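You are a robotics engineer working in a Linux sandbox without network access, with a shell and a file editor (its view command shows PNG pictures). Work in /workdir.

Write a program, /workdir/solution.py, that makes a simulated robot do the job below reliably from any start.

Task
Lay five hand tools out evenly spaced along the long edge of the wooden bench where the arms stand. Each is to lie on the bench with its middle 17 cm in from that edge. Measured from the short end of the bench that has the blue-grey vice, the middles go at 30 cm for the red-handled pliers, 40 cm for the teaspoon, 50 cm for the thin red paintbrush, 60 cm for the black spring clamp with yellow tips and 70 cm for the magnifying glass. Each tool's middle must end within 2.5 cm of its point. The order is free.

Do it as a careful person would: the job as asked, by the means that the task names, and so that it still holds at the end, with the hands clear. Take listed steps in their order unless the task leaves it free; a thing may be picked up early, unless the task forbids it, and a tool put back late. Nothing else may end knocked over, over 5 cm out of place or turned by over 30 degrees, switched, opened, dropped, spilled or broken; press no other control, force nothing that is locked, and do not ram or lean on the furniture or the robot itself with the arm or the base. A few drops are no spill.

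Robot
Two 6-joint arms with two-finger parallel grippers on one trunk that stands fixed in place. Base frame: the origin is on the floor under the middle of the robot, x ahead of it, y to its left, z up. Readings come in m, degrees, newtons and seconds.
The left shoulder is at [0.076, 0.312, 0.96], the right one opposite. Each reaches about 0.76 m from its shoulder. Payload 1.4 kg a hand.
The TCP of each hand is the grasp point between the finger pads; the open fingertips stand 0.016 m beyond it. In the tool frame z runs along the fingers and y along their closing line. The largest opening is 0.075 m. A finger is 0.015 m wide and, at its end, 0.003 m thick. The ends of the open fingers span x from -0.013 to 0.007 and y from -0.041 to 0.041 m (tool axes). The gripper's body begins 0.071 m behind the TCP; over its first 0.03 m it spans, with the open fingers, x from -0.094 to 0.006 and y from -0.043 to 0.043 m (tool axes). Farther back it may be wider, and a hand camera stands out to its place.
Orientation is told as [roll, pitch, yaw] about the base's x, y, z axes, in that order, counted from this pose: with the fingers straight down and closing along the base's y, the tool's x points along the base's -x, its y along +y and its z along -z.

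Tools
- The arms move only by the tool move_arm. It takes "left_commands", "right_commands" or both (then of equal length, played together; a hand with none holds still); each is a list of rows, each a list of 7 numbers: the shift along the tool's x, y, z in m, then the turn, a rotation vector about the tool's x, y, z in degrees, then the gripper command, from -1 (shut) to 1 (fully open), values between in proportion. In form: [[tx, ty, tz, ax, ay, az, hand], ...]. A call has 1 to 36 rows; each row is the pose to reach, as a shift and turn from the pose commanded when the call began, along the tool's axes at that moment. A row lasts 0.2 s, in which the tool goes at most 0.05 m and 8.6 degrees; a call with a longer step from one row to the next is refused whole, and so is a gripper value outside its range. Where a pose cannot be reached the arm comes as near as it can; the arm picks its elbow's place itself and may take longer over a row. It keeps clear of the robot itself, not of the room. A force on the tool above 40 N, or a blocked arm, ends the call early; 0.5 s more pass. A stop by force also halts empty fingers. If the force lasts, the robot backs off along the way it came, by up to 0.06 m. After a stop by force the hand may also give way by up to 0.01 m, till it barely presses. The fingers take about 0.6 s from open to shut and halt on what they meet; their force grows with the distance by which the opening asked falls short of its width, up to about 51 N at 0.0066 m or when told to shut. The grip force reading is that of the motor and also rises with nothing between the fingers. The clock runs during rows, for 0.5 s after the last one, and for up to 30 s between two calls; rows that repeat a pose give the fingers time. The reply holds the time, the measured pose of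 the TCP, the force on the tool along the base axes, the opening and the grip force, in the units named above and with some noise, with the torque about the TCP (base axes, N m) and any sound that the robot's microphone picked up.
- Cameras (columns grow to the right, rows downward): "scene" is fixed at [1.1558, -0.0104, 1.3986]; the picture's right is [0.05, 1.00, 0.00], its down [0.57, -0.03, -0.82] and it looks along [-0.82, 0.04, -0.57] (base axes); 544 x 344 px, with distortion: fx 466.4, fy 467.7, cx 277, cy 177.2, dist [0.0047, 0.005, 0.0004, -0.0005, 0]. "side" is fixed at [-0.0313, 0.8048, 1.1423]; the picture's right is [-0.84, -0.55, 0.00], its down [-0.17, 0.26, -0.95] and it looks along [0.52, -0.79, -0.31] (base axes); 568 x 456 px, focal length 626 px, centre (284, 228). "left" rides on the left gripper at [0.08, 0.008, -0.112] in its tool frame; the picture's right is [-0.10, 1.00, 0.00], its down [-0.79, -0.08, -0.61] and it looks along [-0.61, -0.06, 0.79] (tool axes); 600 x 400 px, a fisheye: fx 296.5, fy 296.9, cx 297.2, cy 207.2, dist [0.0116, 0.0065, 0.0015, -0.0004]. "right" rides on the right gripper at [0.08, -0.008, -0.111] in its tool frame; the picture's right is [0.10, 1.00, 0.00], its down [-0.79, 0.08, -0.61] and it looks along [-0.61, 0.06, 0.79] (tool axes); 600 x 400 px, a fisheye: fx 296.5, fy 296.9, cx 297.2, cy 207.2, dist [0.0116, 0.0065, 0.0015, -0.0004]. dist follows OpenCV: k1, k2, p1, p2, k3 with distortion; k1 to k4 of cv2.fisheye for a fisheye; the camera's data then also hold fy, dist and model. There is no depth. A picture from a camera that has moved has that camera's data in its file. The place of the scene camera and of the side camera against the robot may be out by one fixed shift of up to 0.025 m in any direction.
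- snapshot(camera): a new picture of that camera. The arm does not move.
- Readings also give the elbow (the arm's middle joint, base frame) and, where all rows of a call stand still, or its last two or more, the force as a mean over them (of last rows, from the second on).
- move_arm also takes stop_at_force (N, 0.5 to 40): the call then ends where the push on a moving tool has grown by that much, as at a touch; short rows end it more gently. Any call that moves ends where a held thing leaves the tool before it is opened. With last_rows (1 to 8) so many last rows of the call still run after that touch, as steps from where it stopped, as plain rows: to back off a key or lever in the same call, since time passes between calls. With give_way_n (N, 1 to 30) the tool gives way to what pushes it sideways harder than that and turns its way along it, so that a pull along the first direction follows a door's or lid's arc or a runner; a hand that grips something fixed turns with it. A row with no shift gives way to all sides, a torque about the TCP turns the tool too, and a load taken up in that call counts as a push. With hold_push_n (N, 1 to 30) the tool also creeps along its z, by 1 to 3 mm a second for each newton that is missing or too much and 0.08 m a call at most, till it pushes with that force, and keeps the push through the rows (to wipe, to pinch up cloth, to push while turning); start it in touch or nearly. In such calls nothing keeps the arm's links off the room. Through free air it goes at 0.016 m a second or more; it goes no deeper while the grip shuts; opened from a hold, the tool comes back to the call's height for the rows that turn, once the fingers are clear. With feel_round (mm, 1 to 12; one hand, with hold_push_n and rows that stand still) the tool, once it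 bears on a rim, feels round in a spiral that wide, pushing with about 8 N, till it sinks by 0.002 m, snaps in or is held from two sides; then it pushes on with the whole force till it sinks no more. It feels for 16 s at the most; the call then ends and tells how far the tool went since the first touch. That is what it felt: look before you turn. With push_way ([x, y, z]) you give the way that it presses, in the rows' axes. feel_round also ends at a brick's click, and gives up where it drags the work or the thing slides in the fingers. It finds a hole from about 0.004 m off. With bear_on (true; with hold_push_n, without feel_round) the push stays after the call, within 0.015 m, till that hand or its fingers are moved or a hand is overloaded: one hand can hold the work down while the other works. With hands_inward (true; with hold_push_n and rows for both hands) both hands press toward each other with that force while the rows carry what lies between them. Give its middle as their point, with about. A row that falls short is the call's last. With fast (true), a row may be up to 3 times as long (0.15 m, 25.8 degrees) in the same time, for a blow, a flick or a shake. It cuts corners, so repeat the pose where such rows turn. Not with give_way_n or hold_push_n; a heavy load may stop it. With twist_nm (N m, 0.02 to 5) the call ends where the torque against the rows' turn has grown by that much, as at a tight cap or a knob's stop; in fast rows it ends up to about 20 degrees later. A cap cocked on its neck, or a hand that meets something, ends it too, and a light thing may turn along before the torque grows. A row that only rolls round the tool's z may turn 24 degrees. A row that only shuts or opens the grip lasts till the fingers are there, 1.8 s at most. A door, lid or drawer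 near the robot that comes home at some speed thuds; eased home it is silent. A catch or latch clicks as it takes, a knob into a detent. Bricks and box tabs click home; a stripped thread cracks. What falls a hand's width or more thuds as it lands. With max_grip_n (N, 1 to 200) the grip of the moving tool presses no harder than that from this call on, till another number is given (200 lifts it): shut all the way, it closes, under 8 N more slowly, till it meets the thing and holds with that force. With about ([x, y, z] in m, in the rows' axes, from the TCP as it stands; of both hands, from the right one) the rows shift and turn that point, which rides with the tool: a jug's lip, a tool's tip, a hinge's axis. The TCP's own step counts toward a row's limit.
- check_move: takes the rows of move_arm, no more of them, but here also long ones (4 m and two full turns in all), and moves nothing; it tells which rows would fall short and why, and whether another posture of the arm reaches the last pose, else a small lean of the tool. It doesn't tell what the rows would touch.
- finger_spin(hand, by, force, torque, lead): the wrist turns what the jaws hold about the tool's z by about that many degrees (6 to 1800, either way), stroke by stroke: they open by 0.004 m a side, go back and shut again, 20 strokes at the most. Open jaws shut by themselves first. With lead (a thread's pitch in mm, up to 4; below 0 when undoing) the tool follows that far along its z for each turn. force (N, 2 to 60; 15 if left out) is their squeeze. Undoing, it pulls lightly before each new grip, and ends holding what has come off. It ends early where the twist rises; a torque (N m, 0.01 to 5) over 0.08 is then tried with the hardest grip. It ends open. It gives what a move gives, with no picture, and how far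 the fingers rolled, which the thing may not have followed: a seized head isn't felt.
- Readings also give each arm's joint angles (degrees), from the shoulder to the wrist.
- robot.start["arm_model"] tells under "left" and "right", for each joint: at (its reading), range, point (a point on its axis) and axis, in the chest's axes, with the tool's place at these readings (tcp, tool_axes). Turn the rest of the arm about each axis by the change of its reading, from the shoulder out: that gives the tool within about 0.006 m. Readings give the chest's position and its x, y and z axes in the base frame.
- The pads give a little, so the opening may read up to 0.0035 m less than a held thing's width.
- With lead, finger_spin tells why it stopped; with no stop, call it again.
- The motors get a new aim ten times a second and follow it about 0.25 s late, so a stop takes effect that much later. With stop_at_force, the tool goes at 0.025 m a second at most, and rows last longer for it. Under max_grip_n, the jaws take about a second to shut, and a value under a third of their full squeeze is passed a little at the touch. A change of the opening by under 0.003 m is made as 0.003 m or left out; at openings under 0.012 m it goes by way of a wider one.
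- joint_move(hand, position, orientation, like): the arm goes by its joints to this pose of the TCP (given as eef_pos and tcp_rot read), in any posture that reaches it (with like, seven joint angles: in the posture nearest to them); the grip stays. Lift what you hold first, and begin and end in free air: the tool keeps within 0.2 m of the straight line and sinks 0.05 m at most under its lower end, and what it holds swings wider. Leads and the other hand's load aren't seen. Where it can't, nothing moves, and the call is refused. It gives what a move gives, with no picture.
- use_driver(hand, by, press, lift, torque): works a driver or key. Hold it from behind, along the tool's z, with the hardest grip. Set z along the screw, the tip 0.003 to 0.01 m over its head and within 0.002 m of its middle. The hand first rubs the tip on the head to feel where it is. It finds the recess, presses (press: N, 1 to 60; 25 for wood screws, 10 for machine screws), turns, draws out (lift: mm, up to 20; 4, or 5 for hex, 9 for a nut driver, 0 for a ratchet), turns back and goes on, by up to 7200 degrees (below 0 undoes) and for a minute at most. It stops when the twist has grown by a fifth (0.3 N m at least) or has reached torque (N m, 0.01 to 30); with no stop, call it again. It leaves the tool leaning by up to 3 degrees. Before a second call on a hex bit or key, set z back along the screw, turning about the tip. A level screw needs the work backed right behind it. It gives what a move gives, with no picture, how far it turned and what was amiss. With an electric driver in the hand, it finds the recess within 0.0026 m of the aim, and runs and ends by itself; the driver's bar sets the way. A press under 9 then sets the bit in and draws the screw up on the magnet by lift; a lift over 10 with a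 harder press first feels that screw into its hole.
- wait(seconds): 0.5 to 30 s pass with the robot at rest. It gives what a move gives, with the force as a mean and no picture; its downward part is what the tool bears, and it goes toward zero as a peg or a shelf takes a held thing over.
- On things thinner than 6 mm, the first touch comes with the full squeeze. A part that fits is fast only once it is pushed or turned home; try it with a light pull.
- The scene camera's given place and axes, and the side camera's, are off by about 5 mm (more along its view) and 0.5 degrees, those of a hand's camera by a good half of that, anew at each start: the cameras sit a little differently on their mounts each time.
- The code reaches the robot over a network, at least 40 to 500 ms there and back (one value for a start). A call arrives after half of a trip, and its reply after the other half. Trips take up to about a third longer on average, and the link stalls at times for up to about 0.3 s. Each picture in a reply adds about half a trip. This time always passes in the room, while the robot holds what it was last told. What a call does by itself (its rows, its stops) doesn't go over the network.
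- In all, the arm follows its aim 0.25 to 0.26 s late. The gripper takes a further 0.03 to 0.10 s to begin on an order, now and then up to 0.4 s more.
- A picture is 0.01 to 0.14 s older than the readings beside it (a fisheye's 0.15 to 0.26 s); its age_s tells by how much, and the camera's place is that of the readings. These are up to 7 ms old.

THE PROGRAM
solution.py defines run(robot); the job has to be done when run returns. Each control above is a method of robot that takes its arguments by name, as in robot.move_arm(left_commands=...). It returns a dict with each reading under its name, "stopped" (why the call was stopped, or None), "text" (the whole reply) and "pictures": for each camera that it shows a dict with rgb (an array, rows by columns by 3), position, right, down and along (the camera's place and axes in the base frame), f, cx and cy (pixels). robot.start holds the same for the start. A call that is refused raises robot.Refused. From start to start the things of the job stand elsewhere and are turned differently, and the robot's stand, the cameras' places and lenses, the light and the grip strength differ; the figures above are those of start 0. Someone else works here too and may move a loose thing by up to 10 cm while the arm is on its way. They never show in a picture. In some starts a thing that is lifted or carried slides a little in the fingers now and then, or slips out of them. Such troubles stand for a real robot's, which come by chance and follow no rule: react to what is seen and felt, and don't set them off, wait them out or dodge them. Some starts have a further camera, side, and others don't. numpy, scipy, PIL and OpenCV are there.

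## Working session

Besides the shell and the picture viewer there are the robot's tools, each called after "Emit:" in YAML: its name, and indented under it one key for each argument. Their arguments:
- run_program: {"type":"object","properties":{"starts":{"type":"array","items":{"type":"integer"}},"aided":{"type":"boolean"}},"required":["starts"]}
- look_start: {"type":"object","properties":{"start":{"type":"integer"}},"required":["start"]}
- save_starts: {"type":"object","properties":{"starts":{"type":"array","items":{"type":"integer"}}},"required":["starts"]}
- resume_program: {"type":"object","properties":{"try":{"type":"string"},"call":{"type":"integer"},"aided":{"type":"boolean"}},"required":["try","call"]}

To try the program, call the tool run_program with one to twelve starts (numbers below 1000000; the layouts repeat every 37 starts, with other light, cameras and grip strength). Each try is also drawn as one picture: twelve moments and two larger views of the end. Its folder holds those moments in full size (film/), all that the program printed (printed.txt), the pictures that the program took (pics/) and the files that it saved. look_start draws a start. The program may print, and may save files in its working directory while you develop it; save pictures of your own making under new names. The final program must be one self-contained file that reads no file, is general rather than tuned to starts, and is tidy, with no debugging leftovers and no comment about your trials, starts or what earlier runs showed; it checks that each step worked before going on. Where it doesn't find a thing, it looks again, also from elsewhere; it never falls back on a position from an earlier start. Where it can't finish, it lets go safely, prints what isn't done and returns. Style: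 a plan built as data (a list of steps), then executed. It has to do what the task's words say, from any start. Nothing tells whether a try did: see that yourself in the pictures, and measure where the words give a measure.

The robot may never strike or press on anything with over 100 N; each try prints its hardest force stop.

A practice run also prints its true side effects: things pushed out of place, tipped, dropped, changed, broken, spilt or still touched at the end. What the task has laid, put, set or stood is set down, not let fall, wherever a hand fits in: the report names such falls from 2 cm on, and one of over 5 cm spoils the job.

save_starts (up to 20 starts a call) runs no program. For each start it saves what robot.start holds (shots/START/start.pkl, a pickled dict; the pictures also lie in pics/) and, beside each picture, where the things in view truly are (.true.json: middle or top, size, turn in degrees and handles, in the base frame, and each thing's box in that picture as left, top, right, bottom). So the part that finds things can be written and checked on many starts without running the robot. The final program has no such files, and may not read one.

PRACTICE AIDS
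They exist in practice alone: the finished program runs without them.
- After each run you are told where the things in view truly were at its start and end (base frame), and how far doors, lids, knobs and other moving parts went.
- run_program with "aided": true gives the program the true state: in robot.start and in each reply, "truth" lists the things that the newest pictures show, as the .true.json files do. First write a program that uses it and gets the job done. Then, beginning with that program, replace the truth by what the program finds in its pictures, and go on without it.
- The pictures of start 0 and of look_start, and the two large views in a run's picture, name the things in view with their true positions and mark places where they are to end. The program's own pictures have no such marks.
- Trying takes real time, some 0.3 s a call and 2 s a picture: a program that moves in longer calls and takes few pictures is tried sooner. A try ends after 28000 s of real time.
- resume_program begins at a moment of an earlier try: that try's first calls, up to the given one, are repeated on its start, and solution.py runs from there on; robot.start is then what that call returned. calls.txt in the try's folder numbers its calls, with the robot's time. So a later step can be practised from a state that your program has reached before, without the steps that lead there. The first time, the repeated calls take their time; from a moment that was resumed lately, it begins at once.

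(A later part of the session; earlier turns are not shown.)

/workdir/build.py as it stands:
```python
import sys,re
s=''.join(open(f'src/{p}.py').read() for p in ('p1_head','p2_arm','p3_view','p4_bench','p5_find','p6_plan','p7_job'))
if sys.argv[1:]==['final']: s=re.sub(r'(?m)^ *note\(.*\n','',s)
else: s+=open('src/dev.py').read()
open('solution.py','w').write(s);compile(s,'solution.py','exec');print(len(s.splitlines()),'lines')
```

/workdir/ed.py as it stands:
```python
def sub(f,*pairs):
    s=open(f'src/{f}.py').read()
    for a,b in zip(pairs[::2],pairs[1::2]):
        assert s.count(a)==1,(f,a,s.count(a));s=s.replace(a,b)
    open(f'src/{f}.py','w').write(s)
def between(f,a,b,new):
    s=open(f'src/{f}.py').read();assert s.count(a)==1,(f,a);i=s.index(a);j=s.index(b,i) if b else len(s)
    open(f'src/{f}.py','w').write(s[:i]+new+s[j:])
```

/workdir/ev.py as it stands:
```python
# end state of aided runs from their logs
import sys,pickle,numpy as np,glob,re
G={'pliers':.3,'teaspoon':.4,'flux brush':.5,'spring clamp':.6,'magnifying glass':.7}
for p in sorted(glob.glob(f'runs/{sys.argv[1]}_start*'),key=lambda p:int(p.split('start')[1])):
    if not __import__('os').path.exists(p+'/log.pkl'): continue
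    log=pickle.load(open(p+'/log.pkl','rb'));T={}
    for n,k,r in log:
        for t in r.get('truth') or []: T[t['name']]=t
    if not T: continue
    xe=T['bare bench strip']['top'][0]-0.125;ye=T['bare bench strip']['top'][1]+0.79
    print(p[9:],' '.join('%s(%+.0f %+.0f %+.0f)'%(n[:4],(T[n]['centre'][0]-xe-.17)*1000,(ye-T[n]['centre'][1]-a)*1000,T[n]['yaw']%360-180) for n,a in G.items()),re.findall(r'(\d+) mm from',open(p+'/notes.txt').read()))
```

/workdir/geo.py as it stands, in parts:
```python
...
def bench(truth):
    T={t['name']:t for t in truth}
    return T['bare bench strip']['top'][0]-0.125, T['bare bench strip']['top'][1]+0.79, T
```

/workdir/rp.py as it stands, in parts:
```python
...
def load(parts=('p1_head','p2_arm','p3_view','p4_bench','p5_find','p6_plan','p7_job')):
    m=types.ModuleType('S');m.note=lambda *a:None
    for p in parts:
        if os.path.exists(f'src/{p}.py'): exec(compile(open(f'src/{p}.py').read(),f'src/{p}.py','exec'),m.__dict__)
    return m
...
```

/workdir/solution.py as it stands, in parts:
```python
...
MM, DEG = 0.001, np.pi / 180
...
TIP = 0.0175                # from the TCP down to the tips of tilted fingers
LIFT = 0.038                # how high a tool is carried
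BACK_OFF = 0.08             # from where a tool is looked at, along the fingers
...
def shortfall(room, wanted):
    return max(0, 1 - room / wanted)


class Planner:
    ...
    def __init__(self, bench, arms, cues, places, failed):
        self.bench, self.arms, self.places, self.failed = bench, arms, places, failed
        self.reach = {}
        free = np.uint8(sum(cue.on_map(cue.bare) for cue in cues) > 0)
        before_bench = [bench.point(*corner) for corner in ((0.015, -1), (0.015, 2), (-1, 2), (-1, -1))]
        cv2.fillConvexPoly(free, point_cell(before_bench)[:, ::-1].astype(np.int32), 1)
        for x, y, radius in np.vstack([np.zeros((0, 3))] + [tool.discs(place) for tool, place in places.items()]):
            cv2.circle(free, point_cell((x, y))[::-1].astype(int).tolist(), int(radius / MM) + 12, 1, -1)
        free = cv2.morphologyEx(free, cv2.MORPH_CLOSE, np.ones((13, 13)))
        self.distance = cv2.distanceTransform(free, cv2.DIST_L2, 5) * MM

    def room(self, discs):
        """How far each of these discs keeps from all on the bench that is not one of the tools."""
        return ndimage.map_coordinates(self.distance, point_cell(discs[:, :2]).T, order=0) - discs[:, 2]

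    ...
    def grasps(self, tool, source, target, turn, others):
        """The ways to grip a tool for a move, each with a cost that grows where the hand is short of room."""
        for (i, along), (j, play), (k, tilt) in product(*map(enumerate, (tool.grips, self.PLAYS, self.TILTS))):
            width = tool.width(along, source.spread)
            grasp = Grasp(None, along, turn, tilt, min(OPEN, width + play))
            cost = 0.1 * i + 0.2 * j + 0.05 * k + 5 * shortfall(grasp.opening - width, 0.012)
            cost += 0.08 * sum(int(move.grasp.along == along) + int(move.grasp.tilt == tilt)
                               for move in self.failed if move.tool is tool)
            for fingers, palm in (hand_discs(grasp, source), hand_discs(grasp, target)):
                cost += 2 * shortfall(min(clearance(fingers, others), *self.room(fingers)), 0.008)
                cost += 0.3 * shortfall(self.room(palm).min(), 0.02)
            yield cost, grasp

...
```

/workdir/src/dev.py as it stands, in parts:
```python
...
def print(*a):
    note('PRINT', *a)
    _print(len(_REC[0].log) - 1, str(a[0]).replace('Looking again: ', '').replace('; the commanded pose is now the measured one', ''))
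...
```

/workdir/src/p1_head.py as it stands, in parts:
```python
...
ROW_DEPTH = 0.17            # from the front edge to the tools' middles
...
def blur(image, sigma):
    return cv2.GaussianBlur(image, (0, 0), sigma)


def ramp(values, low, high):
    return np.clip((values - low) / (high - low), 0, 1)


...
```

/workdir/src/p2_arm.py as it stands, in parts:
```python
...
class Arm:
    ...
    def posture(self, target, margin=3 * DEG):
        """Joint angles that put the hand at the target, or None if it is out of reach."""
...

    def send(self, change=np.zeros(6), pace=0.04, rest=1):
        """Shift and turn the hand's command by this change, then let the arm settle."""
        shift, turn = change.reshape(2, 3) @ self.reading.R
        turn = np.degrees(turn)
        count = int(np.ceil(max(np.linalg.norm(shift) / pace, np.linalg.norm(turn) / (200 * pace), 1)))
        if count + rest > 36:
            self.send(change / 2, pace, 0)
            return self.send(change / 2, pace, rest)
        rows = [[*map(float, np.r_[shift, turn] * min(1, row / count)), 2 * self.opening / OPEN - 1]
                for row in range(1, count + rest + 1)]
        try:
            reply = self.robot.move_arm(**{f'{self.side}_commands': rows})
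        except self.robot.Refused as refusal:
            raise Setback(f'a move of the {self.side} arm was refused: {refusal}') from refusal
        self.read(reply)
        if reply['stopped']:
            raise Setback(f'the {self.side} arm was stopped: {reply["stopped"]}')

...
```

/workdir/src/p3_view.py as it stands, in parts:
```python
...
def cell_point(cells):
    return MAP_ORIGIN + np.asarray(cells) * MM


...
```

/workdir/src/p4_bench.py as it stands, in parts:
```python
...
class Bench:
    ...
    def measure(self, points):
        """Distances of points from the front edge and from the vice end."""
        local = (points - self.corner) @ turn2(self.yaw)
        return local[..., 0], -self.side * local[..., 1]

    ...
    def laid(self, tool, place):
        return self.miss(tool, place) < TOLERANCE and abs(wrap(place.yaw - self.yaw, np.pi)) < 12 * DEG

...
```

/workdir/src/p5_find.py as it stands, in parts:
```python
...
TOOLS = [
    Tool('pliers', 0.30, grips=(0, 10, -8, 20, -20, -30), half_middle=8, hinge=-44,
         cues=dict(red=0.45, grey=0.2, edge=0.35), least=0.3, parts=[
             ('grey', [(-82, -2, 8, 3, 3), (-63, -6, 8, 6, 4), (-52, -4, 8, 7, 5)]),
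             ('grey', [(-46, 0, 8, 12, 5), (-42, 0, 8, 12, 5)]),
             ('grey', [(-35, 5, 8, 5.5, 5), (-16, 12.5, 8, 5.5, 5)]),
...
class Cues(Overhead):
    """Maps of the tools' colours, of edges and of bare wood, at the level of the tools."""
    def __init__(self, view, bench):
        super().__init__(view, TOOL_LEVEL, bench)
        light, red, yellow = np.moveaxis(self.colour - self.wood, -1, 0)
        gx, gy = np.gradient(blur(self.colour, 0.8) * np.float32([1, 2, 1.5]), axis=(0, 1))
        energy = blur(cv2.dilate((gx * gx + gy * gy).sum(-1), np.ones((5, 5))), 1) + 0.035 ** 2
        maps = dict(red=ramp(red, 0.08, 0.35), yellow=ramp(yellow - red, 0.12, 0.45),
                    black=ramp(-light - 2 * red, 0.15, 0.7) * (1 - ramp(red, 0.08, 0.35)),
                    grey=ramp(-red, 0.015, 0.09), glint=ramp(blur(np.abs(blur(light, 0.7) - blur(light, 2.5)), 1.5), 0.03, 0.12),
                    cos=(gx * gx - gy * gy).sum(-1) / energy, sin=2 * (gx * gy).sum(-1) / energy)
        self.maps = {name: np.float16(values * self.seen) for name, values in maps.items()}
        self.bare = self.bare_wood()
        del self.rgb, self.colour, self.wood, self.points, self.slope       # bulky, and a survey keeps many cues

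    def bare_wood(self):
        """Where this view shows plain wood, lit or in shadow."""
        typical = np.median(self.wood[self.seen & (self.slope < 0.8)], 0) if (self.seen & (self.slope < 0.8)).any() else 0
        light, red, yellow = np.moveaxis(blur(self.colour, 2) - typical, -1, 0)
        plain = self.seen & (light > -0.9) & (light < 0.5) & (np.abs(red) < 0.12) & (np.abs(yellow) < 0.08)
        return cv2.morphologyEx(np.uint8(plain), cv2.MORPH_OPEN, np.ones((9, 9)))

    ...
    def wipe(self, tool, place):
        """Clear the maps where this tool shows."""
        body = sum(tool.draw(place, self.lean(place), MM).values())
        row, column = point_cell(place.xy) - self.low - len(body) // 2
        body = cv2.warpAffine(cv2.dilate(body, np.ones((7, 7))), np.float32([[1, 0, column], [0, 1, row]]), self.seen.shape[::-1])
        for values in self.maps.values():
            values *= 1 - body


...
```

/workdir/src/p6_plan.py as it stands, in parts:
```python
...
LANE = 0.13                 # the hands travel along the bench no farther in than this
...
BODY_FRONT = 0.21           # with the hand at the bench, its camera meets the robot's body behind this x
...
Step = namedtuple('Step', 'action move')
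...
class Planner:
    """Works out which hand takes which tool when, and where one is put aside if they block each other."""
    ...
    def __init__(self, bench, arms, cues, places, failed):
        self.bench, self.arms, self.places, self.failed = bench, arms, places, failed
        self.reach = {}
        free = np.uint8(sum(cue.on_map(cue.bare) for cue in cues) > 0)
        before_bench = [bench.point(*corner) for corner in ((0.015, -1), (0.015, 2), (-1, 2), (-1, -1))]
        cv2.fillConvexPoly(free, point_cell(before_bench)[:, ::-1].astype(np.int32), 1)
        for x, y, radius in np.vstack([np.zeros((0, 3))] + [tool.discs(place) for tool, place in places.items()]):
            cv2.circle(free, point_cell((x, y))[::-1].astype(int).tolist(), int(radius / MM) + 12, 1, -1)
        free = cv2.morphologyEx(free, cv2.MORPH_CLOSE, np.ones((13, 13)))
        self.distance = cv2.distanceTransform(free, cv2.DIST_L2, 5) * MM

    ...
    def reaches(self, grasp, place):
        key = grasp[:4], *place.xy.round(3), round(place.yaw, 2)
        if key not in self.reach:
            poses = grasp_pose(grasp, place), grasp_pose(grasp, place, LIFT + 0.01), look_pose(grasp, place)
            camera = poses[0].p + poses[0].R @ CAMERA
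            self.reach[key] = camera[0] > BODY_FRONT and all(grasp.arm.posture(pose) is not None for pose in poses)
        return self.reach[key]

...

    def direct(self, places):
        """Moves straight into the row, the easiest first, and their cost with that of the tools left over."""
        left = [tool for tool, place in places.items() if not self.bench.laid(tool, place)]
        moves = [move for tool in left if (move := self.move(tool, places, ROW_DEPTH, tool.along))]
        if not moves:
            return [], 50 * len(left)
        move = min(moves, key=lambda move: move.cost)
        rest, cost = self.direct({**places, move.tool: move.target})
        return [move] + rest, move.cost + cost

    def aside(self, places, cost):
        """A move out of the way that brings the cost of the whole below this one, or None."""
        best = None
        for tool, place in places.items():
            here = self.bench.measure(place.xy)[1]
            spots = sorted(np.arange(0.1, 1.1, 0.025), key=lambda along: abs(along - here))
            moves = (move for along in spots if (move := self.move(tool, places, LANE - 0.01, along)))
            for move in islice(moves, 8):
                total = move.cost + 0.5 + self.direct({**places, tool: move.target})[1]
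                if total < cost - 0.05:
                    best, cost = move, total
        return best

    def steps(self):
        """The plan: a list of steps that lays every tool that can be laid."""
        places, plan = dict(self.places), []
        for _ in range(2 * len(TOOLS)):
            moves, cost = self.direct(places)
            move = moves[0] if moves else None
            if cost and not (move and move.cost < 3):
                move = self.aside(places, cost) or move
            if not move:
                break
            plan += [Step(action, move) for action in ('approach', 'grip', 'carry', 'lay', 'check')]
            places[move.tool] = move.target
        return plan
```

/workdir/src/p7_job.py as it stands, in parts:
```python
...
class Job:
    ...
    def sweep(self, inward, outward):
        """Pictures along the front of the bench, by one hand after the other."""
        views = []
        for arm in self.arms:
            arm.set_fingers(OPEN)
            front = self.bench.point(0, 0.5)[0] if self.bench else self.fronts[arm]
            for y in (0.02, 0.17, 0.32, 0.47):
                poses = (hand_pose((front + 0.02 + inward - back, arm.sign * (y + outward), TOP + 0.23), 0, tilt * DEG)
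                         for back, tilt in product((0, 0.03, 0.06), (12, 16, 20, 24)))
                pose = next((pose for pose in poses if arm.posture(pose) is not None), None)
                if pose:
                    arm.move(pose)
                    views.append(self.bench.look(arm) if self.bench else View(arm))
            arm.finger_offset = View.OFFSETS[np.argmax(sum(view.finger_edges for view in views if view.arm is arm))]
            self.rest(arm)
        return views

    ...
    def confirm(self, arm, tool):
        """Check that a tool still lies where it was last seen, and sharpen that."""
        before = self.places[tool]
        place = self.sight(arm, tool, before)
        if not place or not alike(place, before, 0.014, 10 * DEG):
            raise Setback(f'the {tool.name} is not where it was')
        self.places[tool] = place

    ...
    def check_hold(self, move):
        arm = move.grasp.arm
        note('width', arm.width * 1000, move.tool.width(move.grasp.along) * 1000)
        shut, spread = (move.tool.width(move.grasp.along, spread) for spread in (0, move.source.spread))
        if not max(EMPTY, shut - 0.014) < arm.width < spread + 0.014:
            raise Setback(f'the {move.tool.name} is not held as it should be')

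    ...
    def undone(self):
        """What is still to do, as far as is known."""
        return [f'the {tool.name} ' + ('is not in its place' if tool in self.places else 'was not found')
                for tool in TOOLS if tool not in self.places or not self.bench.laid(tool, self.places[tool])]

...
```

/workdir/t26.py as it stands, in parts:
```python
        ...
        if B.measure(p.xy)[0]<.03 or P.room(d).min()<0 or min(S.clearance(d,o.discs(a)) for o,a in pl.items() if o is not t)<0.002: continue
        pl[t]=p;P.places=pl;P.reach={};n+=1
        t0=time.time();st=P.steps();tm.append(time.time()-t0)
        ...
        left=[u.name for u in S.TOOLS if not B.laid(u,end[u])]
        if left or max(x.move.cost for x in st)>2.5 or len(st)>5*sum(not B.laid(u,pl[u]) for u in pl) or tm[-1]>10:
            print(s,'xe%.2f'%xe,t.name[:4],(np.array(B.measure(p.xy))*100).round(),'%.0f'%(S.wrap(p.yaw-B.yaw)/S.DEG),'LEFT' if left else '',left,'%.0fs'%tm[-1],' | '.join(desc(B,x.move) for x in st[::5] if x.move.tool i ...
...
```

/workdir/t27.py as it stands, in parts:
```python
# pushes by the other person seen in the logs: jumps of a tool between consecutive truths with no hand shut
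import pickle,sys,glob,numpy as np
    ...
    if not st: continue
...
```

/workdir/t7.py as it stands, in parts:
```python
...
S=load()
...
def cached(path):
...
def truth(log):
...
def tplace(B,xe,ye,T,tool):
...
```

View /workdir/v/a.png

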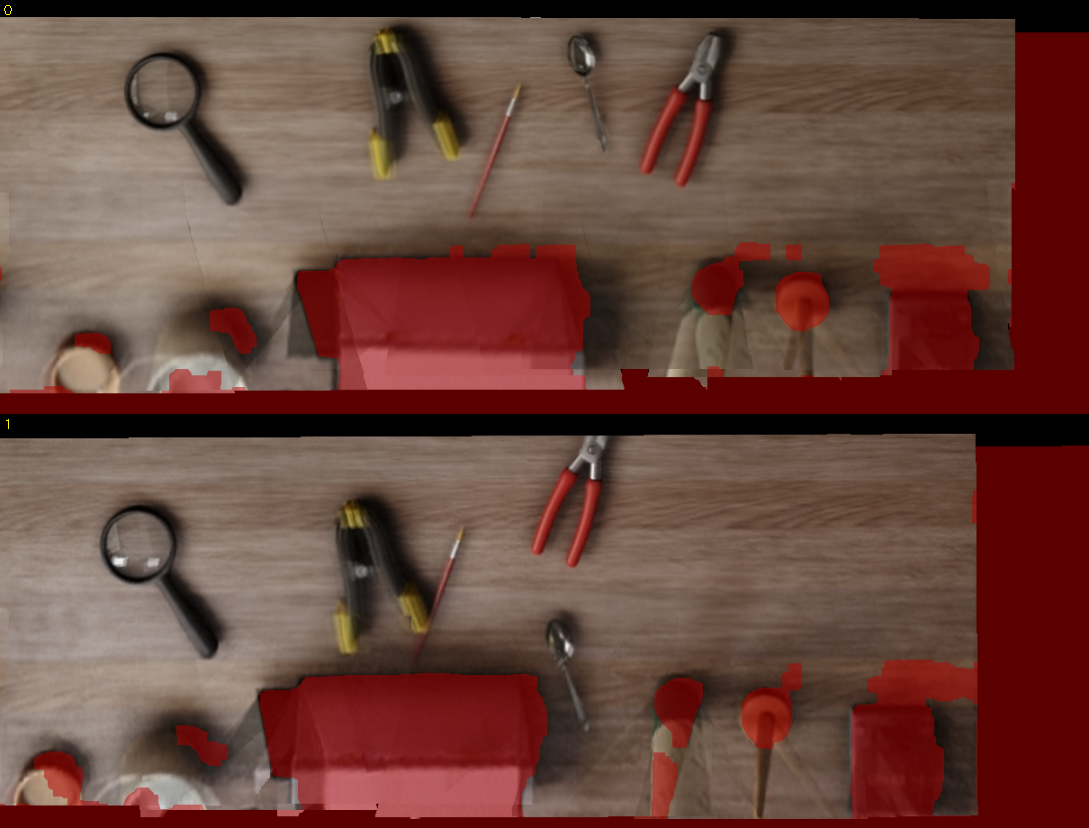

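```bash
cd /workdir && python t27.py 5
cat > t29.py <<'E'
from t8 import *
from scipy import ndimage
S.note=lambda *a:None
for s in sys.argv[1:]:
    log,arms,V,B=cached(f'runs/004_start{s}');xe,ye,T=truth(log)
    cues=[S.Cues(v,B) for v in V];places={t:tplace(B,xe,ye,T,t) for t in S.TOOLS}
    P=S.Planner(B,list(arms.values()),cues,places,[])
    lab,n=ndimage.label(P.distance==0);out=[]
    for k in range(1,n+1):
        c=np.argwhere(lab==k);d,a=B.measure(S.cell_point(c))
        if d.min()<.262 and len(c)<20000: out.append('(%.0f..%.0f, %.0f..%.0f) n%d'%(d.min()*1e3,d.max()*1e3,a.min()*1e3,a.max()*1e3,len(c)))
    print(s,out)
E
python t29.py 0 1 2 3 4 5 6 7 8 9 14 16
```

```text
007_start2 172 173 spring clamp (118 749 15)->(149 665 46) d90
011_start83 62 63 spring clamp (93 709 15)->(155 708 52) d62
011_start87 26 27 pliers (153 372 -20)->(152 327 12) d45
011_start87 27 28 pliers (152 327 12)->(153 296 9) d31
013_start87 59 60 teaspoon (165 492 15)->(217 429 22) d82
0 ['(15..44, 1454..1484) n700', '(81..100, 1333..1348) n318', '(187..214, 1437..1472) n767', '(255..275, 1348..1379) n655', '(251..326, 292..365) n3276']
1 ['(15..116, 1352..1537) n12124', '(251..342, 298..362) n3861']
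2 ['(251..298, 1373..1487) n4766']
3 ['(15..36, 1519..1539) n391', '(71..102, 1398..1461) n1308', '(252..348, 296..364) n3998', '(257..294, 1463..1524) n1211']
4 ['(16..52, 1408..1447) n1056', '(258..298, 1411..1449) n1298']
5 ['(252..298, 1361..1439) n2754']
6 ['(255..291, 35..119) n2271']
7 ['(260..275, 1237..1253) n254']
8 ['(16..36, 1420..1438) n361', '(256..349, 200..266) n3666', '(260..280, 1355..1383) n507']
9 ['(15..77, 1449..1483) n1216', '(214..226, 1446..1458) n169', '(250..330, 278..365) n3490', '(252..269, 243..260) n302', '(257..271, 1346..1372) n392']
14 ['(259..340, 314..365) n2858', '(254..297, 1325..1444) n3022']
16 ['(15..32, 1526..1539) n232', '(73..103, 1417..1467) n1259', '(258..299, 1400..1538) n4704', '(256..344, 312..365) n3307']
```

```bash
cd /workdir && python - <<'E'
from ed import *
between('p6_plan','    def direct(self, places):',None,'''    def direct(self, places):
        """The moves straight into the row that can be made."""
        key = tuple((*place.xy, place.yaw) for place in places.values())
        if key not in self.known_moves:
            self.known_moves[key] = [move for tool in self.astray(places)
                                     if (move := self.move(tool, places, ROW_DEPTH, tool.along))]
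        return self.known_moves[key]

    def aside(self, places):
        """Moves out of the way, to the nearest free spots."""
        for tool, place in places.items():
            here = self.bench.measure(place.xy)[1]
            spots = sorted(np.arange(0.1, 1.1, 0.025), key=lambda along: abs(along - here))
            yield from islice((move for along in spots if (move := self.move(tool, places, LANE - 0.01, along))), 8)

    def astray(self, places):
        return [tool for tool, place in places.items() if not self.bench.laid(tool, place)]

    def outlook(self, places, move=None):
        """What the whole job costs with this move first and always the easiest one after that."""
        move = move or min(self.direct(places), key=lambda move: move.cost, default=None)
        if not move:
            return 50 * len(self.astray(places))
        return move.cost + self.outlook({**places, move.tool: move.target})

    def next_move(self, places):
        """The move with the best outlook, or None; a tool goes aside only where no direct move is easy."""
        rated = [(self.outlook(places, move) + 0.01 * move.cost, move) for move in self.direct(places)]
        cost, best = min(rated, key=lambda pair: pair[0], default=(self.outlook(places), None))
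        if cost and not (best and best.cost < 2.5):
            rated = [(self.outlook(places, move) + 0.3, move) for move in self.aside(places)]
            cost, best = min([(cost, best)] + rated, key=lambda pair: pair[0])
        return best

    def steps(self):
        """The plan: a list of steps that lays every tool that can be laid."""
        places, plan = dict(self.places), []
        for _ in range(2 * len(TOOLS)):
            move = self.next_move(places)
            if not move:
                break
            plan += [Step(action, move) for action in ('approach', 'grip', 'carry', 'lay', 'check')]
            places[move.tool] = move.target
        return plan


''')
sub('p6_plan','        self.reach = {}\n','        self.known_reach, self.known_moves = {}, {}\n',
'if key not in self.reach:','if key not in self.known_reach:',
'''            self.reach[key] = camera[0] > BODY_FRONT and all(grasp.arm.posture(pose) is not None for pose in poses)
        return self.reach[key]''','''            self.known_reach[key] = camera[0] > BODY_FRONT and all(map(grasp.arm.reaches, poses))
        return self.known_reach[key]''')
sub('p2_arm','''    def send(self''','''    def reaches(self, target):
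        return self.posture(target) is not None

    def send(self''')
sub('p7_job','pose = next((pose for pose in poses if arm.posture(pose) is not None), None)','pose = next(filter(arm.reaches, poses), None)')
E
python build.py; sed -i 's/P.reach={}/P.known_reach={};P.known_moves={}/; s/tm\[-1\]>10/tm[-1]>25/' t26.py
(timeout 560 python t26.py 15 0 2 4 6 8 14 > o1.txt 2>&1 &) ; timeout 560 python t26.py 15 1 3 5 7 9 16 > o2.txt 2>&1; sleep 25; cat o1.txt o2.txt | cut -c1-230
```

```text
1179 lines
0 xe0.38 teas [21.0 50.0] 54  [] 9s teas r a5 t48 o36 ->[12.0 50.0] c1.4 | teas l a5 t28 o36 ->[17.0 40.0] c1.0 5
0 done, time mean 1.2 max 8.6
2 done, time mean 0.4 max 0.9
4 xe0.33 teas [13.0 56.0] -26  [] 12s teas l a-5 t28 o18 ->[17.0 40.0] c3.3 4
4 done, time mean 1.4 max 11.7
6 done, time mean 0.8 max 1.6
8 xe0.33 teas [35.0 43.0] 27 LEFT ['teaspoon'] 7s  2
8 done, time mean 1.0 max 6.7
14 xe0.33 plie [12.0 42.0] 18  [] 8s plie l a-30 t28 o44 ->[17.0 30.0] c3.6 5
14 done, time mean 1.3 max 7.9
1 done, time mean 0.4 max 0.9
3 done, time mean 1.1 max 1.8
5 done, time mean 0.7 max 1.0
7 done, time mean 0.5 max 0.8
9 xe0.38 magn [19.0 90.0] 23  [] 7s magn r a5 t28 o44 ->[16.0 70.0] c1.1 | teas l a5 t28 o19 ->[17.0 40.0] c2.6 4
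9 done, time mean 1.4 max 6.9
16 xe0.33 teas [29.0 37.0] -28  [] 6s teas l a5 t28 o36 ->[17.0 40.0] c4.7 3
16 done, time mean 1.4 max 5.9
```

```bash
cd /workdir && cat > t30.py <<'E'
# height of carried tools (truth) at the end of each call, and at slips
import pickle,sys,glob,numpy as np
Z={'pliers':.758,'teaspoon':.757,'flux brush':.753,'spring clamp':.763,'magnifying glass':.759}
H=[]
for p in sorted(glob.glob('runs/0*_start*/log.pkl')):
    if int(p[5:8])<int(sys.argv[1]): continue
    try: log=pickle.load(open(p,'rb'))
    except Exception: continue
    z0={};seq=[]
    for i,(n,k,r) in enumerate(log):
        if n!='move_arm': continue
        key=[a for a in k if 'commands' in a][0];s=key[:-9];rows=k[key]
        if rows[-1][6]!=-1:
            if seq: H.append((p[5:-8],i,seq));seq=[]
            z0.pop(s,None);continue
        z=r[s+'_eef_pos'][2];z0.setdefault(s,z)
        up=[(t['name'],t['centre'][2]-Z[t['name']]) for t in r.get('truth') or [] if t['name'] in Z and t['centre'][2]-Z[t['name']]>.002]
        lateral=np.linalg.norm(np.array(rows[-1][:3]))
        seq.append(((z-z0[s])*1e3,up[0][1]*1e3 if up else np.nan,lateral*1e3,r['stopped']))
        if r['stopped']: print(p[5:-8],i,'hand up %.0f'%seq[-1][0],[('%.0f'%a[1]) for a in seq[-4:]],r['stopped'][:60])
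mx=np.array([np.nanmax([a[1] for a in s]+[0]) for _,_,s in H]);print(len(mx),'max tool height pct',np.percentile(mx,[5,50,75,90,95,100]))
for p,i,s in H:
    if np.nanmax([a[1] for a in s]+[0])>47: print(p,i,' '.join('%.0f(%.0f)'%(a[1],a[2]) for a in s if a[1]>15))
lo=[min([a[1] for a in s[2:] if a[2]>35 and a[1]==a[1]]+[99]) for _,_,s in H];print('lowest after long moves',np.percentile(lo,[0,5,25,50]))
E
python t30.py 7
```

```text
007_start2 76 hand up 43 ['nan', '9', 'nan'] stopped in row 4 (left hand): the held thing left the tool; 
007_start2 245 hand up 51 ['nan', '18', '40', 'nan'] stopped in row 9 (right hand): the held thing left the tool;
007_start5 73 hand up 39 ['nan', '21', '35', 'nan'] stopped in row 4 (left hand): the held thing left the tool; 
011_start87 65 hand up 42 ['nan', '14', '37', 'nan'] stopped in row 3 (left hand): the held thing left the tool; 
013_start16 71 hand up 12 ['nan', 'nan'] stopped in row 5 (left hand): the held thing left the tool; 
014_start87 39 hand up 39 ['nan', '13', 'nan'] stopped in row 4 (left hand): the held thing left the tool; 
93 max tool height pct [38.8 46.  48.  49.8 50.  53. ]
007_start2 55 37(33) 40(33) 37(67) 47(41) 39(8) 31(12) 20(12)
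007_start2 132 39(26) 45(54) 39(66) 48(42) 42(8) 35(12) 22(12)
007_start2 164 42(26) 44(55) 39(73) 49(42) 41(10) 32(12) 18(12)
007_start2 223 40(30) 53(79) 43(14) 39(39) 26(12) 18(12)
007_start2 295 18(42) 41(25) 51(128) 44(12) 40(33) 26(12) 15(12)
007_start3 54 20(39) 37(20) 40(25) 38(77) 47(36) 40(8) 31(12) 20(12)
007_start3 84 17(39) 36(22) 50(117) 37(15) 35(39) 28(12) 16(12)
007_start3 149 18(40) 38(24) 47(57) 39(10) 40(35) 29(12) 18(12)
007_start5 124 19(38) 39(19) 49(91) 41(11) 37(40) 28(12) 17(12)
007_start5 272 19(40) 40(23) 42(80) 40(4) 48(41) 41(9) 33(12) 20(12)
007_start5 323 21(38) 37(17) 43(7) 47(37) 38(8) 27(12) 15(12)
007_start9 55 43(29) 43(29) 39(85) 48(42) 42(9) 35(12) 24(12)
007_start9 88 16(39) 36(24) 52(113) 37(14) 39(38) 32(12) 16(12)
007_start9 121 15(39) 38(25) 50(217) 37(14) 37(37) 27(12) 16(12)
007_start9 153 38(30) 48(70) 38(10) 41(35) 30(12) 20(12)
011_start121 88 16(39) 38(23) 41(28) 38(86) 48(42) 40(9) 32(12) 20(12)
011_start130 115 35(28) 50(80) 37(15) 36(35) 23(12)
011_start130 147 16(39) 37(24) 48(192) 35(12) 40(36) 32(12) 19(12)
011_start7 116 20(38) 37(19) 41(90) 47(39) 38(9) 29(12) 18(12)
011_start83 54 41(30) 43(28) 37(83) 48(42) 40(10) 33(12) 18(12)
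011_start83 112 35(28) 48(71) 37(13) 38(40) 29(12) 18(12)
011_start83 207 16(38) 37(24) 48(80) 44(11) 35(37) 26(12) 16(11)
011_start87 116 38(28) 42(45) 37(78) 48(42) 38(11) 30(12) 18(12)
011_start87 149 37(26) 42(40) 38(88) 49(42) 39(11) 31(12) 19(12)
011_start87 177 33(29) 48(101) 33(16) 35(39) 19(12)
013_start0 51 20(40) 39(20) 43(87) 49(39) 38(10) 31(12) 20(12)
013_start0 83 20(39) 40(21) 49(101) 42(11) 40(39) 28(12) 19(12)
013_start0 116 40(32) 42(39) 50(86) 38(12) 41(40) 32(12) 21(12)
013_start0 151 20(41) 39(22) 48(166) 39(11) 40(35) 32(12) 20(12)
013_start0 185 40(28) 48(57) 39(10) 40(41) 26(12) 18(12)
013_start1 54 36(31) 48(92) 36(13) 38(35) 29(12) 18(12)
013_start1 86 37(28) 41(32) 37(75) 47(41) 39(9) 30(12) 18(12)
013_start1 119 38(29) 42(34) 38(67) 48(41) 37(10) 28(12) 19(12)
013_start1 151 39(31) 43(47) 50(107) 39(12) 43(38) 26(12) 16(12)
013_start1 183 16(41) 41(26) 43(25) 48(218) 40(9) 40(40) 33(12) 22(12)
013_start16 156 18(39) 36(21) 49(115) 36(13) 40(40) 31(12) 20(12)
013_start4 85 20(40) 39(21) 41(110) 49(40) 40(9) 31(12) 20(12)
013_start87 113 40(27) 43(42) 38(89) 48(43) 40(10) 32(12) 19(12)
013_start87 144 32(28) 50(105) 32(18) 38(39) 22(12)
013_start87 209 42(28) 42(92) 37(21) 47(41) 40(10) 28(12) 17(12)
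014_start87 124 35(25) 39(42) 40(90) 48(42) 39(9) 28(12) 17(12)
014_start87 160 34(30) 48(102) 36(16) 25(38) 28(8) 17(12) 15(9) 24(18) 35(8) 30(41) 32(104) 32(12) 22(12)
014_start87 210 42(28) 31(103) 47(43) 41(10) 31(12) 18(12)
014_start87 273 37(33) 53(18) 35(17) 26(12) 15(12)
lowest after long moves [25. 35. 37. 39.]
```

```bash
cd /workdir && python - <<'E'
from ed import *
sub('p6_plan','LIFT = 0.038 ','LIFT = 0.034 ',
"        self.distance = cv2.distanceTransform(free, cv2.DIST_L2, 5) * MM\n",
"        self.distance = (ndimage.distance_transform_edt(free) - ndimage.distance_transform_edt(1 - free)) * MM\n",
"cost += 0.3 * shortfall(self.room(palm).min(), 0.02)","cost += 0.6 * shortfall(self.room(palm).min(), 0.02)")
E
python build.py
(timeout 560 python t26.py 15 0 2 4 6 8 14 > o1.txt 2>&1 &) ; timeout 560 python t26.py 15 1 3 5 7 9 16 > o2.txt 2>&1; sleep 25; cat o1.txt o2.txt | cut -c1-230
echo "Planner.TILTS = np.array([48, 40, 28, 22, 34, 15, 7, 0]) * DEG" >> solution.py
```

```text
1179 lines
0 xe0.38 teas [21.0 50.0] 54  [] 9s teas r a-5 t48 o35 ->[12.0 50.0] c1.4 | teas l a5 t28 o36 ->[17.0 40.0] c1.0 5
0 done, time mean 1.2 max 8.7
2 done, time mean 0.5 max 1.0
4 xe0.33 teas [13.0 56.0] -26  [] 12s teas l a-5 t28 o18 ->[17.0 40.0] c3.3 4
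4 done, time mean 1.5 max 11.8
6 done, time mean 0.8 max 1.6
8 xe0.33 teas [35.0 43.0] 27 LEFT ['teaspoon'] 7s  2
8 done, time mean 1.0 max 7.0
14 xe0.33 plie [12.0 42.0] 18  [] 9s plie l a-30 t28 o44 ->[17.0 30.0] c3.6 5
14 done, time mean 1.5 max 8.9
1 done, time mean 0.4 max 1.0
3 done, time mean 1.1 max 1.8
5 done, time mean 0.7 max 1.1
7 done, time mean 0.4 max 0.8
9 xe0.38 magn [19.0 90.0] 23  [] 7s magn r a5 t28 o44 ->[16.0 70.0] c1.1 | teas l a5 t28 o19 ->[17.0 40.0] c2.6 4
9 done, time mean 1.4 max 7.1
16 xe0.33 teas [29.0 37.0] -28  [] 6s teas l a20 t28 o20 ->[17.0 40.0] c6.5 3
16 done, time mean 1.5 max 6.3
```

Emit:
run_program:
  starts: [8,45]
  aided: true

```text
start 8: the program ran to its end; ended at 331 s after 259 calls; force stops 0; side effects: none; picture: runs/015_start8/film.png
truly, at the start (base frame, m): pliers middle [0.392, 0.099, 0.758], turned 160.0 degrees; bare bench strip top [0.455, -0.25, 0.75], turned 90.0 degrees; teaspoon middle [0.602, 0.081, 0.757], turned -165.0 degrees; flux brush middle [0.509, -0.064, 0.753], turned 160.0 degrees; spring clamp middle [0.482, -0.163, 0.763], turned -165.0 degrees; magnifying glass middle [0.494, -0.37, 0.759], turned -145.0 degrees; butane can middle [0.63, 0.2, 0.833], turned 90.0 degrees; lilac case lid middle [0.672, -0.097, 0.822], turned to -0.0 degrees (shut 0.0, open 105.0); ring cone middle [0.65, 0.3, 0.789], turned 90.0 degrees; lilac case middle [0.672, -0.097, 0.784], turned 90.0 degrees; steel heat shield middle [0.689, -0.245, 0.785], turned 90.0 degrees
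truly, at the end (base frame, m): pliers middle [0.499, 0.242, 0.758], turned -180.0 degrees; bare bench strip top [0.455, -0.25, 0.75], turned 90.0 degrees; teaspoon middle [0.502, 0.137, 0.757], turned -179.0 degrees; flux brush middle [0.487, 0.039, 0.753], turned -179.0 degrees; spring clamp middle [0.499, -0.071, 0.763], turned 179.0 degrees; magnifying glass middle [0.496, -0.161, 0.759], turned -179.0 degrees; butane can middle [0.63, 0.2, 0.833], turned 90.0 degrees; ring cone middle [0.65, 0.3, 0.789], turned 90.0 degrees
truly, parts that move: lilac case lid turns from 0 (shut) to 105 (open) degrees: -0 at the start, -0 to -0 on the way, -0 at the end; vice jaw slides from 0 (shut) to 38 (open) mm: 0 at the start, 0 to 0 on the way, 0 at the end; torch gas knob turns from 0 (shut) to 120 (open) degrees: 0 at the start, 0 to 0 on the way, 0 at the end; torch igniter button slides from 0 (shut) to 5 (open) mm: -0 at the start, -0 to -0 on the way, -0 at the end; vice crank turns from 0 (shut) to 3420 (open) degrees: 0 at the start, 0 to 0 on the way, 0 at the end; third hand swivel turns from -80 (shut) to 80 (open) degrees: 0 at the start, 0 to 0 on the way, 0 at the end; third hand arm turns from -25 (shut) to 50 (open) degrees: 0 at the start, 0 to 0 on the way, 0 at the end; third hand jaw turns from 0 (shut) to 10 (open) degrees: -0 at the start, -0 to -0 on the way, -0 at the end
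178 the left arm was stopped: stopped in row 8 (left hand): the held thing left the tool.
259 Done: all five tools lie in the row.

start 45: the program ran to its end; ended at 284 s after 212 calls; force stops 0; side effects: none; picture: runs/015_start45/film.png
truly, at the start (base frame, m): pliers middle [0.392, 0.099, 0.758], turned 160.0 degrees; bare bench strip top [0.455, -0.25, 0.75], turned 90.0 degrees; teaspoon middle [0.602, 0.081, 0.757], turned -165.0 degrees; flux brush middle [0.509, -0.064, 0.753], turned 160.0 degrees; spring clamp middle [0.482, -0.163, 0.763], turned -165.0 degrees; magnifying glass middle [0.494, -0.37, 0.759], turned -145.0 degrees; lilac case lid middle [0.672, -0.097, 0.822], turned to -0.0 degrees (shut 0.0, open 105.0); steel heat shield middle [0.689, -0.245, 0.785], turned 90.0 degrees; lilac case middle [0.672, -0.097, 0.784], turned 90.0 degrees; butane can middle [0.63, 0.2, 0.833], turned 90.0 degrees; quench bowl middle [0.705, -0.375, 0.773], turned 90.0 degrees; third hand swivel middle [0.79, -0.271, 0.818], turned to 0.0 degrees (shut -80.0, open 80.0); ring cone middle [0.65, 0.3, 0.789], turned 90.0 degrees; third hand stand middle [0.79, -0.272, 0.781], turned 90.0 degrees; third hand arm middle [0.81, -0.301, 0.818], turned to 0.0 degrees (shut -25.0, open 50.0)
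truly, at the end (base frame, m): pliers middle [0.499, 0.241, 0.758], turned -180.0 degrees; bare bench strip top [0.455, -0.25, 0.75], turned 90.0 degrees; teaspoon middle [0.496, 0.14, 0.757], turned 180.0 degrees; flux brush middle [0.491, 0.042, 0.753], turned -179.0 degrees; spring clamp middle [0.505, -0.07, 0.763], turned -178.0 degrees; magnifying glass middle [0.493, -0.161, 0.759], turned -178.0 degrees; butane can middle [0.63, 0.2, 0.833], turned 90.0 degrees; ring cone middle [0.65, 0.3, 0.789], turned 90.0 degrees
truly, parts that move: lilac case lid turns from 0 (shut) to 105 (open) degrees: -0 at the start, -0 to -0 on the way, -0 at the end; third hand swivel turns from -80 (shut) to 80 (open) degrees: 0 at the start, 0 to 0 on the way, 0 at the end; third hand arm turns from -25 (shut) to 50 (open) degrees: 0 at the start, 0 to 0 on the way, 0 at the end; vice jaw slides from 0 (shut) to 38 (open) mm: 0 at the start, 0 to 0 on the way, 0 at the end; torch igniter button slides from 0 (shut) to 5 (open) mm: -0 at the start, -0 to -0 on the way, -0 at the end; torch gas knob turns from 0 (shut) to 120 (open) degrees: 0 at the start, 0 to 0 on the way, 0 at the end; vice crank turns from 0 (shut) to 3420 (open) degrees: 0 at the start, 0 to 0 on the way, 0 at the end; third hand jaw turns from 0 (shut) to 10 (open) degrees: -0 at the start, -0 to -0 on the way, -0 at the end
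212 Done: all five tools lie in the row.
```

```bash
cd /workdir && python ev.py 015; grep -v -e width runs/015_start8/notes.txt | cut -c1-260; grep -e plan -e touch runs/015_start45/notes.txt | cut -c1-260; grep -h width runs/015_start*/notes.txt | awk '{print $3"/"$4}' | uniq | tr '\n' ' '
```

```text
start8 plie(-1 -2 +0) teas(+2 +3 +1) flux(-13 +1 +1) spri(-1 +11 -1) magn(-4 +1 +1) ['5', '13', '4', '14', '3']
start45 plie(-1 -1 +0) teas(-4 +0 +0) flux(-9 -2 +1) spri(+5 +10 +2) magn(-7 +1 +2) ['7', '14', '9', '10', '3']
 26 edge [0.3 0.3 0.3 0.3 0.3 0.3 0.3 0.3] 16
 26 survey pliers s0.75 v0.84 (58.1 445.2 -20.7)
 26 survey spring s0.46 v1.00 (148.3 680.1 15.1)
 26 survey magnif s0.43 v0.94 (163.7 904.3 34.7)
 26 survey paintb s0.59 v1.00 (178.3 601.4 -20.0)
 26 survey teaspo s0.51 v1.00 (273.8 455.8 15.1)
 26 plan plie l a0 t48 o75 ->(170.0 304.0 0.0) c1.0 | pain r a-20 t48 o36 ->(170.0 500.0 0.0) c1.1 | spri r a-32 t48 o75 ->(170.0 589.5 0.0) c1.0 | magn r a5 t48 o44 ->(165.0 700.0 0.0) c1.2 | teas l a-5 t48 o35 ->(170.0 400.0 0.0) c1.9
 28 sight pliers s0.68 v0.93 (58.7 448.7 -20.2) (58.1 445.2 -20.7) true (59.3 448.3 -20.0) z8.0 tilt 1
 31 sight pliers s0.69 v0.91 (60.5 447.4 -20.2) (58.7 448.7 -20.2) true (59.3 448.3 -20.0) z8.0 tilt 1
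 40 touch True [ 0.5 -0.1 -2.8]
 54 touch True [ 4.  -0.7 -1.1]
 59 sight pliers s0.66 v1.00 (171.5 305.3 0.7) (170.0 304.0 0.0) true (169.0 305.8 0.0) z8.0 tilt 1
 62 sight paintb s0.67 v1.00 (186.7 606.2 -20.7) (178.3 601.4 -20.0) true (179.0 604.0 -20.0) z3.0 tilt 1
 64 sight paintb s0.66 v1.00 (190.6 606.9 -20.7) (186.7 606.2 -20.7) true (179.0 604.0 -20.0) z3.0 tilt 1
 73 touch True [ 0.5  0.3 -4.1]
 87 touch True [0.8 1.7 1.3]
 92 sight paintb s0.72 v1.00 (167.5 498.8 0.2) (170.0 500.0 0.0) true (157.0 501.0 1.0) z3.0 tilt 9
 94 sight spring s0.40 v0.99 (148.0 679.3 15.6) (148.3 680.1 15.1) true (146.5 682.5 15.0) z13.0 tilt 1
 96 sight spring s0.35 v1.00 (147.5 678.8 15.6) (148.0 679.3 15.6) true (146.5 682.5 15.0) z13.0 tilt 1
105 touch True [ 0.3  0.4 -4.8]
120 touch True [2.7 2.2 0.6]
125 sight spring s0.35 v1.00 (168.0 586.5 -0.5) (170.0 589.5 0.0) true (169.4 589.8 -1.0) z13.0 tilt 1
127 sight magnif s0.46 v1.00 (168.0 902.9 33.1) (163.7 904.3 34.7) true (164.0 910.0 35.0) z9.0 tilt 0
130 sight magnif s0.47 v0.76 (164.4 900.6 35.7) (168.0 902.9 33.1) true (164.0 910.0 35.0) z9.0 tilt 0
139 touch True [-0.2  0.4 -4.7]
154 touch True [ 5.9  1.3 -0.5]
159 sight magnif s0.44 v1.00 (169.0 691.8 4.7) (165.0 700.0 0.0) true (166.0 701.0 1.0) z9.0 tilt 0
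163 sight teaspo s0.54 v1.00 (277.5 454.5 15.1) (273.8 455.8 15.1) true (272.0 459.0 15.0) z7.0 tilt 0
165 sight teaspo s0.56 v1.00 (275.8 453.6 15.3) (277.5 454.5 15.1) true (272.0 459.0 15.0) z7.0 tilt 0
174 touch True [-0.  -0.3 -3.5]
178 PRINT Looking again: the left arm was stopped: stopped in row 8 (left hand): the held thing left the tool; the commanded pose is now the measured one.
201 survey pliers s0.65 v0.99 (168.0 304.9 0.7)
201 survey spring s0.49 v1.00 (172.0 587.7 -1.0)
201 survey magnif s0.46 v1.00 (166.5 693.0 5.7)
201 survey paintb s0.70 v1.00 (156.5 499.6 0.9)
201 survey teaspo s0.53 v1.00 (191.3 445.0 14.8)
201 plan teas l a5 t40 o36 ->(170.0 400.0 0.0) c1.1
204 sight teaspo s0.61 v1.00 (193.5 444.0 14.8) (191.3 445.0 14.8) true (191.0 447.0 15.0) z7.0 tilt 0
207 sight teaspo s0.58 v1.00 (193.4 443.5 15.8) (193.5 444.0 14.8) true (191.0 447.0 15.0) z7.0 tilt 0
216 touch True [-0.1  0.5 -2.8]
233 touch True [ 5.3 -1.9 -0.4]
238 sight teaspo s0.55 v1.00 (174.0 401.0 0.0) (170.0 400.0 0.0) true (172.0 403.0 1.0) z7.0 tilt 5
259 survey pliers s0.62 v0.89 (167.5 304.9 0.7)
259 survey spring s0.41 v0.92 (171.5 587.2 -1.0)
259 survey magnif s0.50 v1.00 (167.0 696.9 1.6)
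259 survey paintb s0.64 v0.90 (156.5 499.6 0.9)
259 survey teaspo s0.49 v1.00 (173.0 400.9 -0.3)
259 plan []
259 PRINT Done: all five tools lie in the row.
5 mm from 13 mm from 4 mm from 14 mm from 3 mm from cpu 56 s
peak 359 MB
 26 plan teas l a5 t48 o36 ->(170.0 400.0 0.0) c1.7 | plie l a0 t48 o75 ->(170.0 304.0 0.0) c1.0 | pain r a-20 t48 o36 ->(170.0 500.0 0.0) c1.1 | spri r a-32 t48 o75 ->(170.0 589.5 0.0) c1.0 | magn r a5 t48 o44 ->(165.0 700.0 0.0) c1.2
 39 touch True [-0.5  1.2 -3.7]
 53 touch True [ 1.8 -0.2 -0.5]
 72 touch True [-0.2  0.1 -4.1]
 85 touch True [3.1 0.  0.1]
106 touch True [-0.3  0.4 -5.8]
121 touch True [1.4 1.6 1.1]
141 touch True [-0.7 -0.3 -6.7]
154 touch True [2.5 1.7 1.4]
173 touch True [-0.9  0.5 -6.1]
186 touch True [1.5 0.4 0. ]
212 plan []
5.9/5.8 50.7/47. 5.6/6.5 5.3/6.5 54.6/50.8 17.6/14. 50.4/47. 5.1/6.5 4.9/6.5 56.8/50.8 19.2/14. 5.5/5.2 5.9/5.8 5.5/5.8 5.7/5.8 
```

View /workdir/runs/015_start8/film.png

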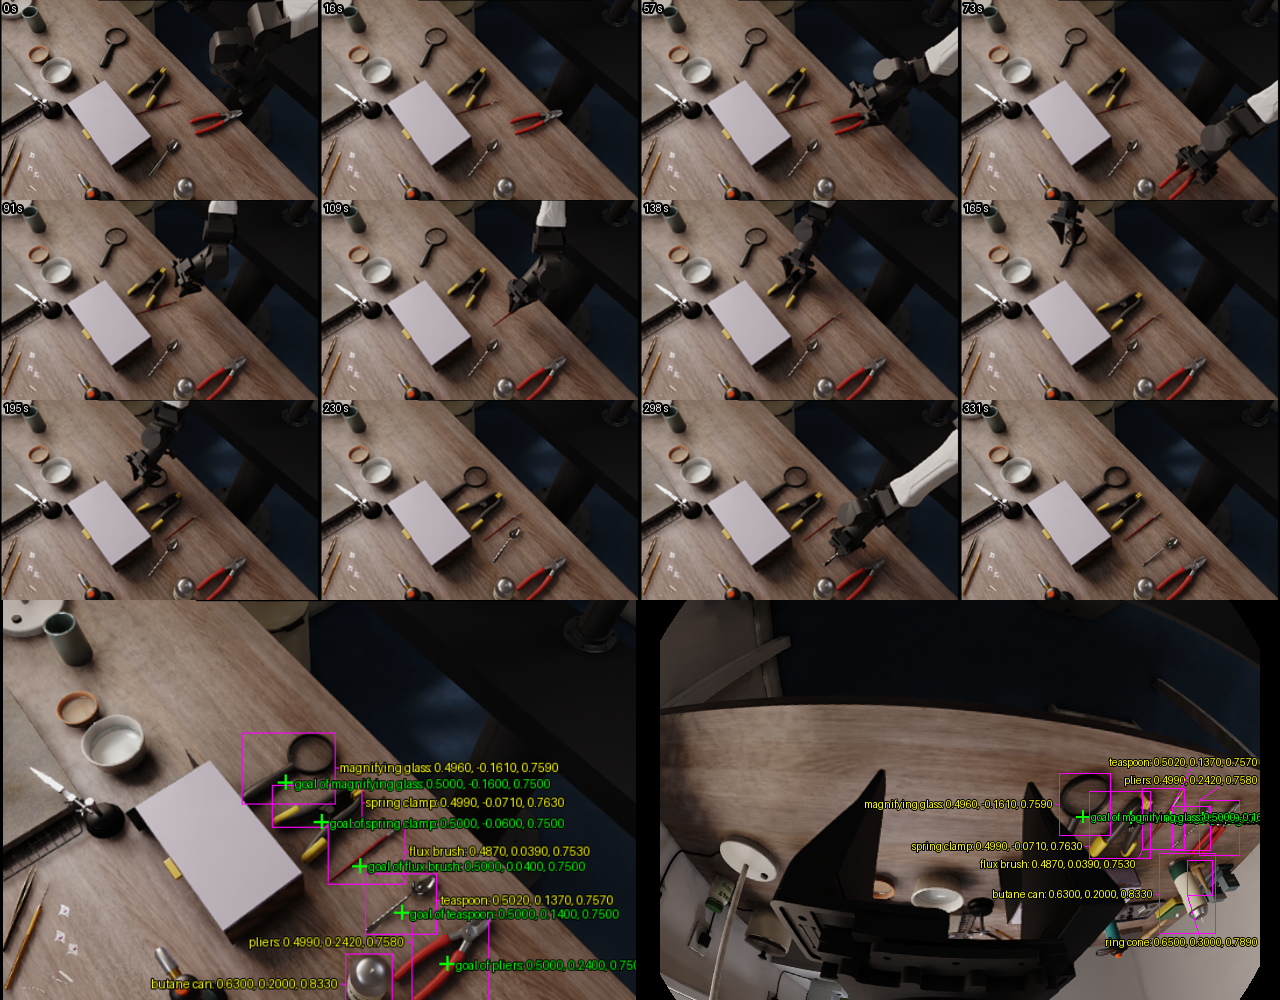

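```bash
cd /workdir && python - <<'E'
import pickle,glob,numpy as np
P=[]
for p in glob.glob('shots/*/start.pkl'):
    s=pickle.load(open(p,'rb'))
    P.append(np.r_[s['left_eef_pos'],s['left_tcp_rot'],s['right_eef_pos'],s['right_tcp_rot'],s['left_gripper_width'],s['right_gripper_width']])
np.set_printoptions(precision=3,suppress=True,linewidth=170)
P=np.array(P);print(len(P));print(P.min(0));print(P.max(0))
E
python build.py final; awk 'length>120{print FILENAME":"FNR": "length}' src/p[1-7]_*.py; python -m pyflakes solution.py 2>&1 | head; grep -n "note" solution.py
```

```text
80
[ 0.225  0.085  0.926 -0.6   -0.8   -0.3    0.255 -0.214  0.93  -0.8   -1.1   -0.1    0.075  0.075]
[ 0.397  0.565  1.026  1.2    0.8    0.6    0.397 -0.035  1.016  0.8    0.9    0.4    0.075  0.075]
1113 lines
src/p5_find.py:130: 129
src/p5_find.py:138: 122
src/p5_find.py:168: 130
python3.13: No module named pyflakes
```

```bash
cd /workdir && python - <<'E'
from ed import *
sub('p5_find',
"""        maps = dict(red=ramp(red, 0.08, 0.35), yellow""","""        sparkle = blur(np.abs(blur(light, 0.7) - blur(light, 2.5)), 1.5)
        maps = dict(red=ramp(red, 0.08, 0.35), yellow""",
"glint=ramp(blur(np.abs(blur(light, 0.7) - blur(light, 2.5)), 1.5), 0.03, 0.12),","glint=ramp(sparkle, 0.03, 0.12),",
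"""        typical = np.median(self.wood[self.seen & (self.slope < 0.8)], 0) if (self.seen & (self.slope < 0.8)).any() else 0
""","""        below = self.seen & (self.slope < 0.8)
        typical = np.median(self.wood[below], 0) if below.any() else 0
""",
"""        body = cv2.warpAffine(cv2.dilate(body, np.ones((7, 7))), np.float32([[1, 0, column], [0, 1, row]]), self.seen.shape[::-1])
""","""        offset = np.float32([[1, 0, column], [0, 1, row]])
        body = cv2.warpAffine(cv2.dilate(body, np.ones((7, 7))), offset, self.seen.shape[::-1])
""")
sub('p7_job',
"f'the {tool.name} is not where it was'","f'no {tool.name} at the expected place'",
"f'the {move.tool.name} is not held as it should be'","f'no proper hold on the {move.tool.name}'",
"[f'the {tool.name} ' + ('is not in its place' if tool in self.places else 'was not found')","[f'{tool.name} ' + ('not in place' if tool in self.places else 'not found')")
E
python build.py
```

```text
1182 lines
```

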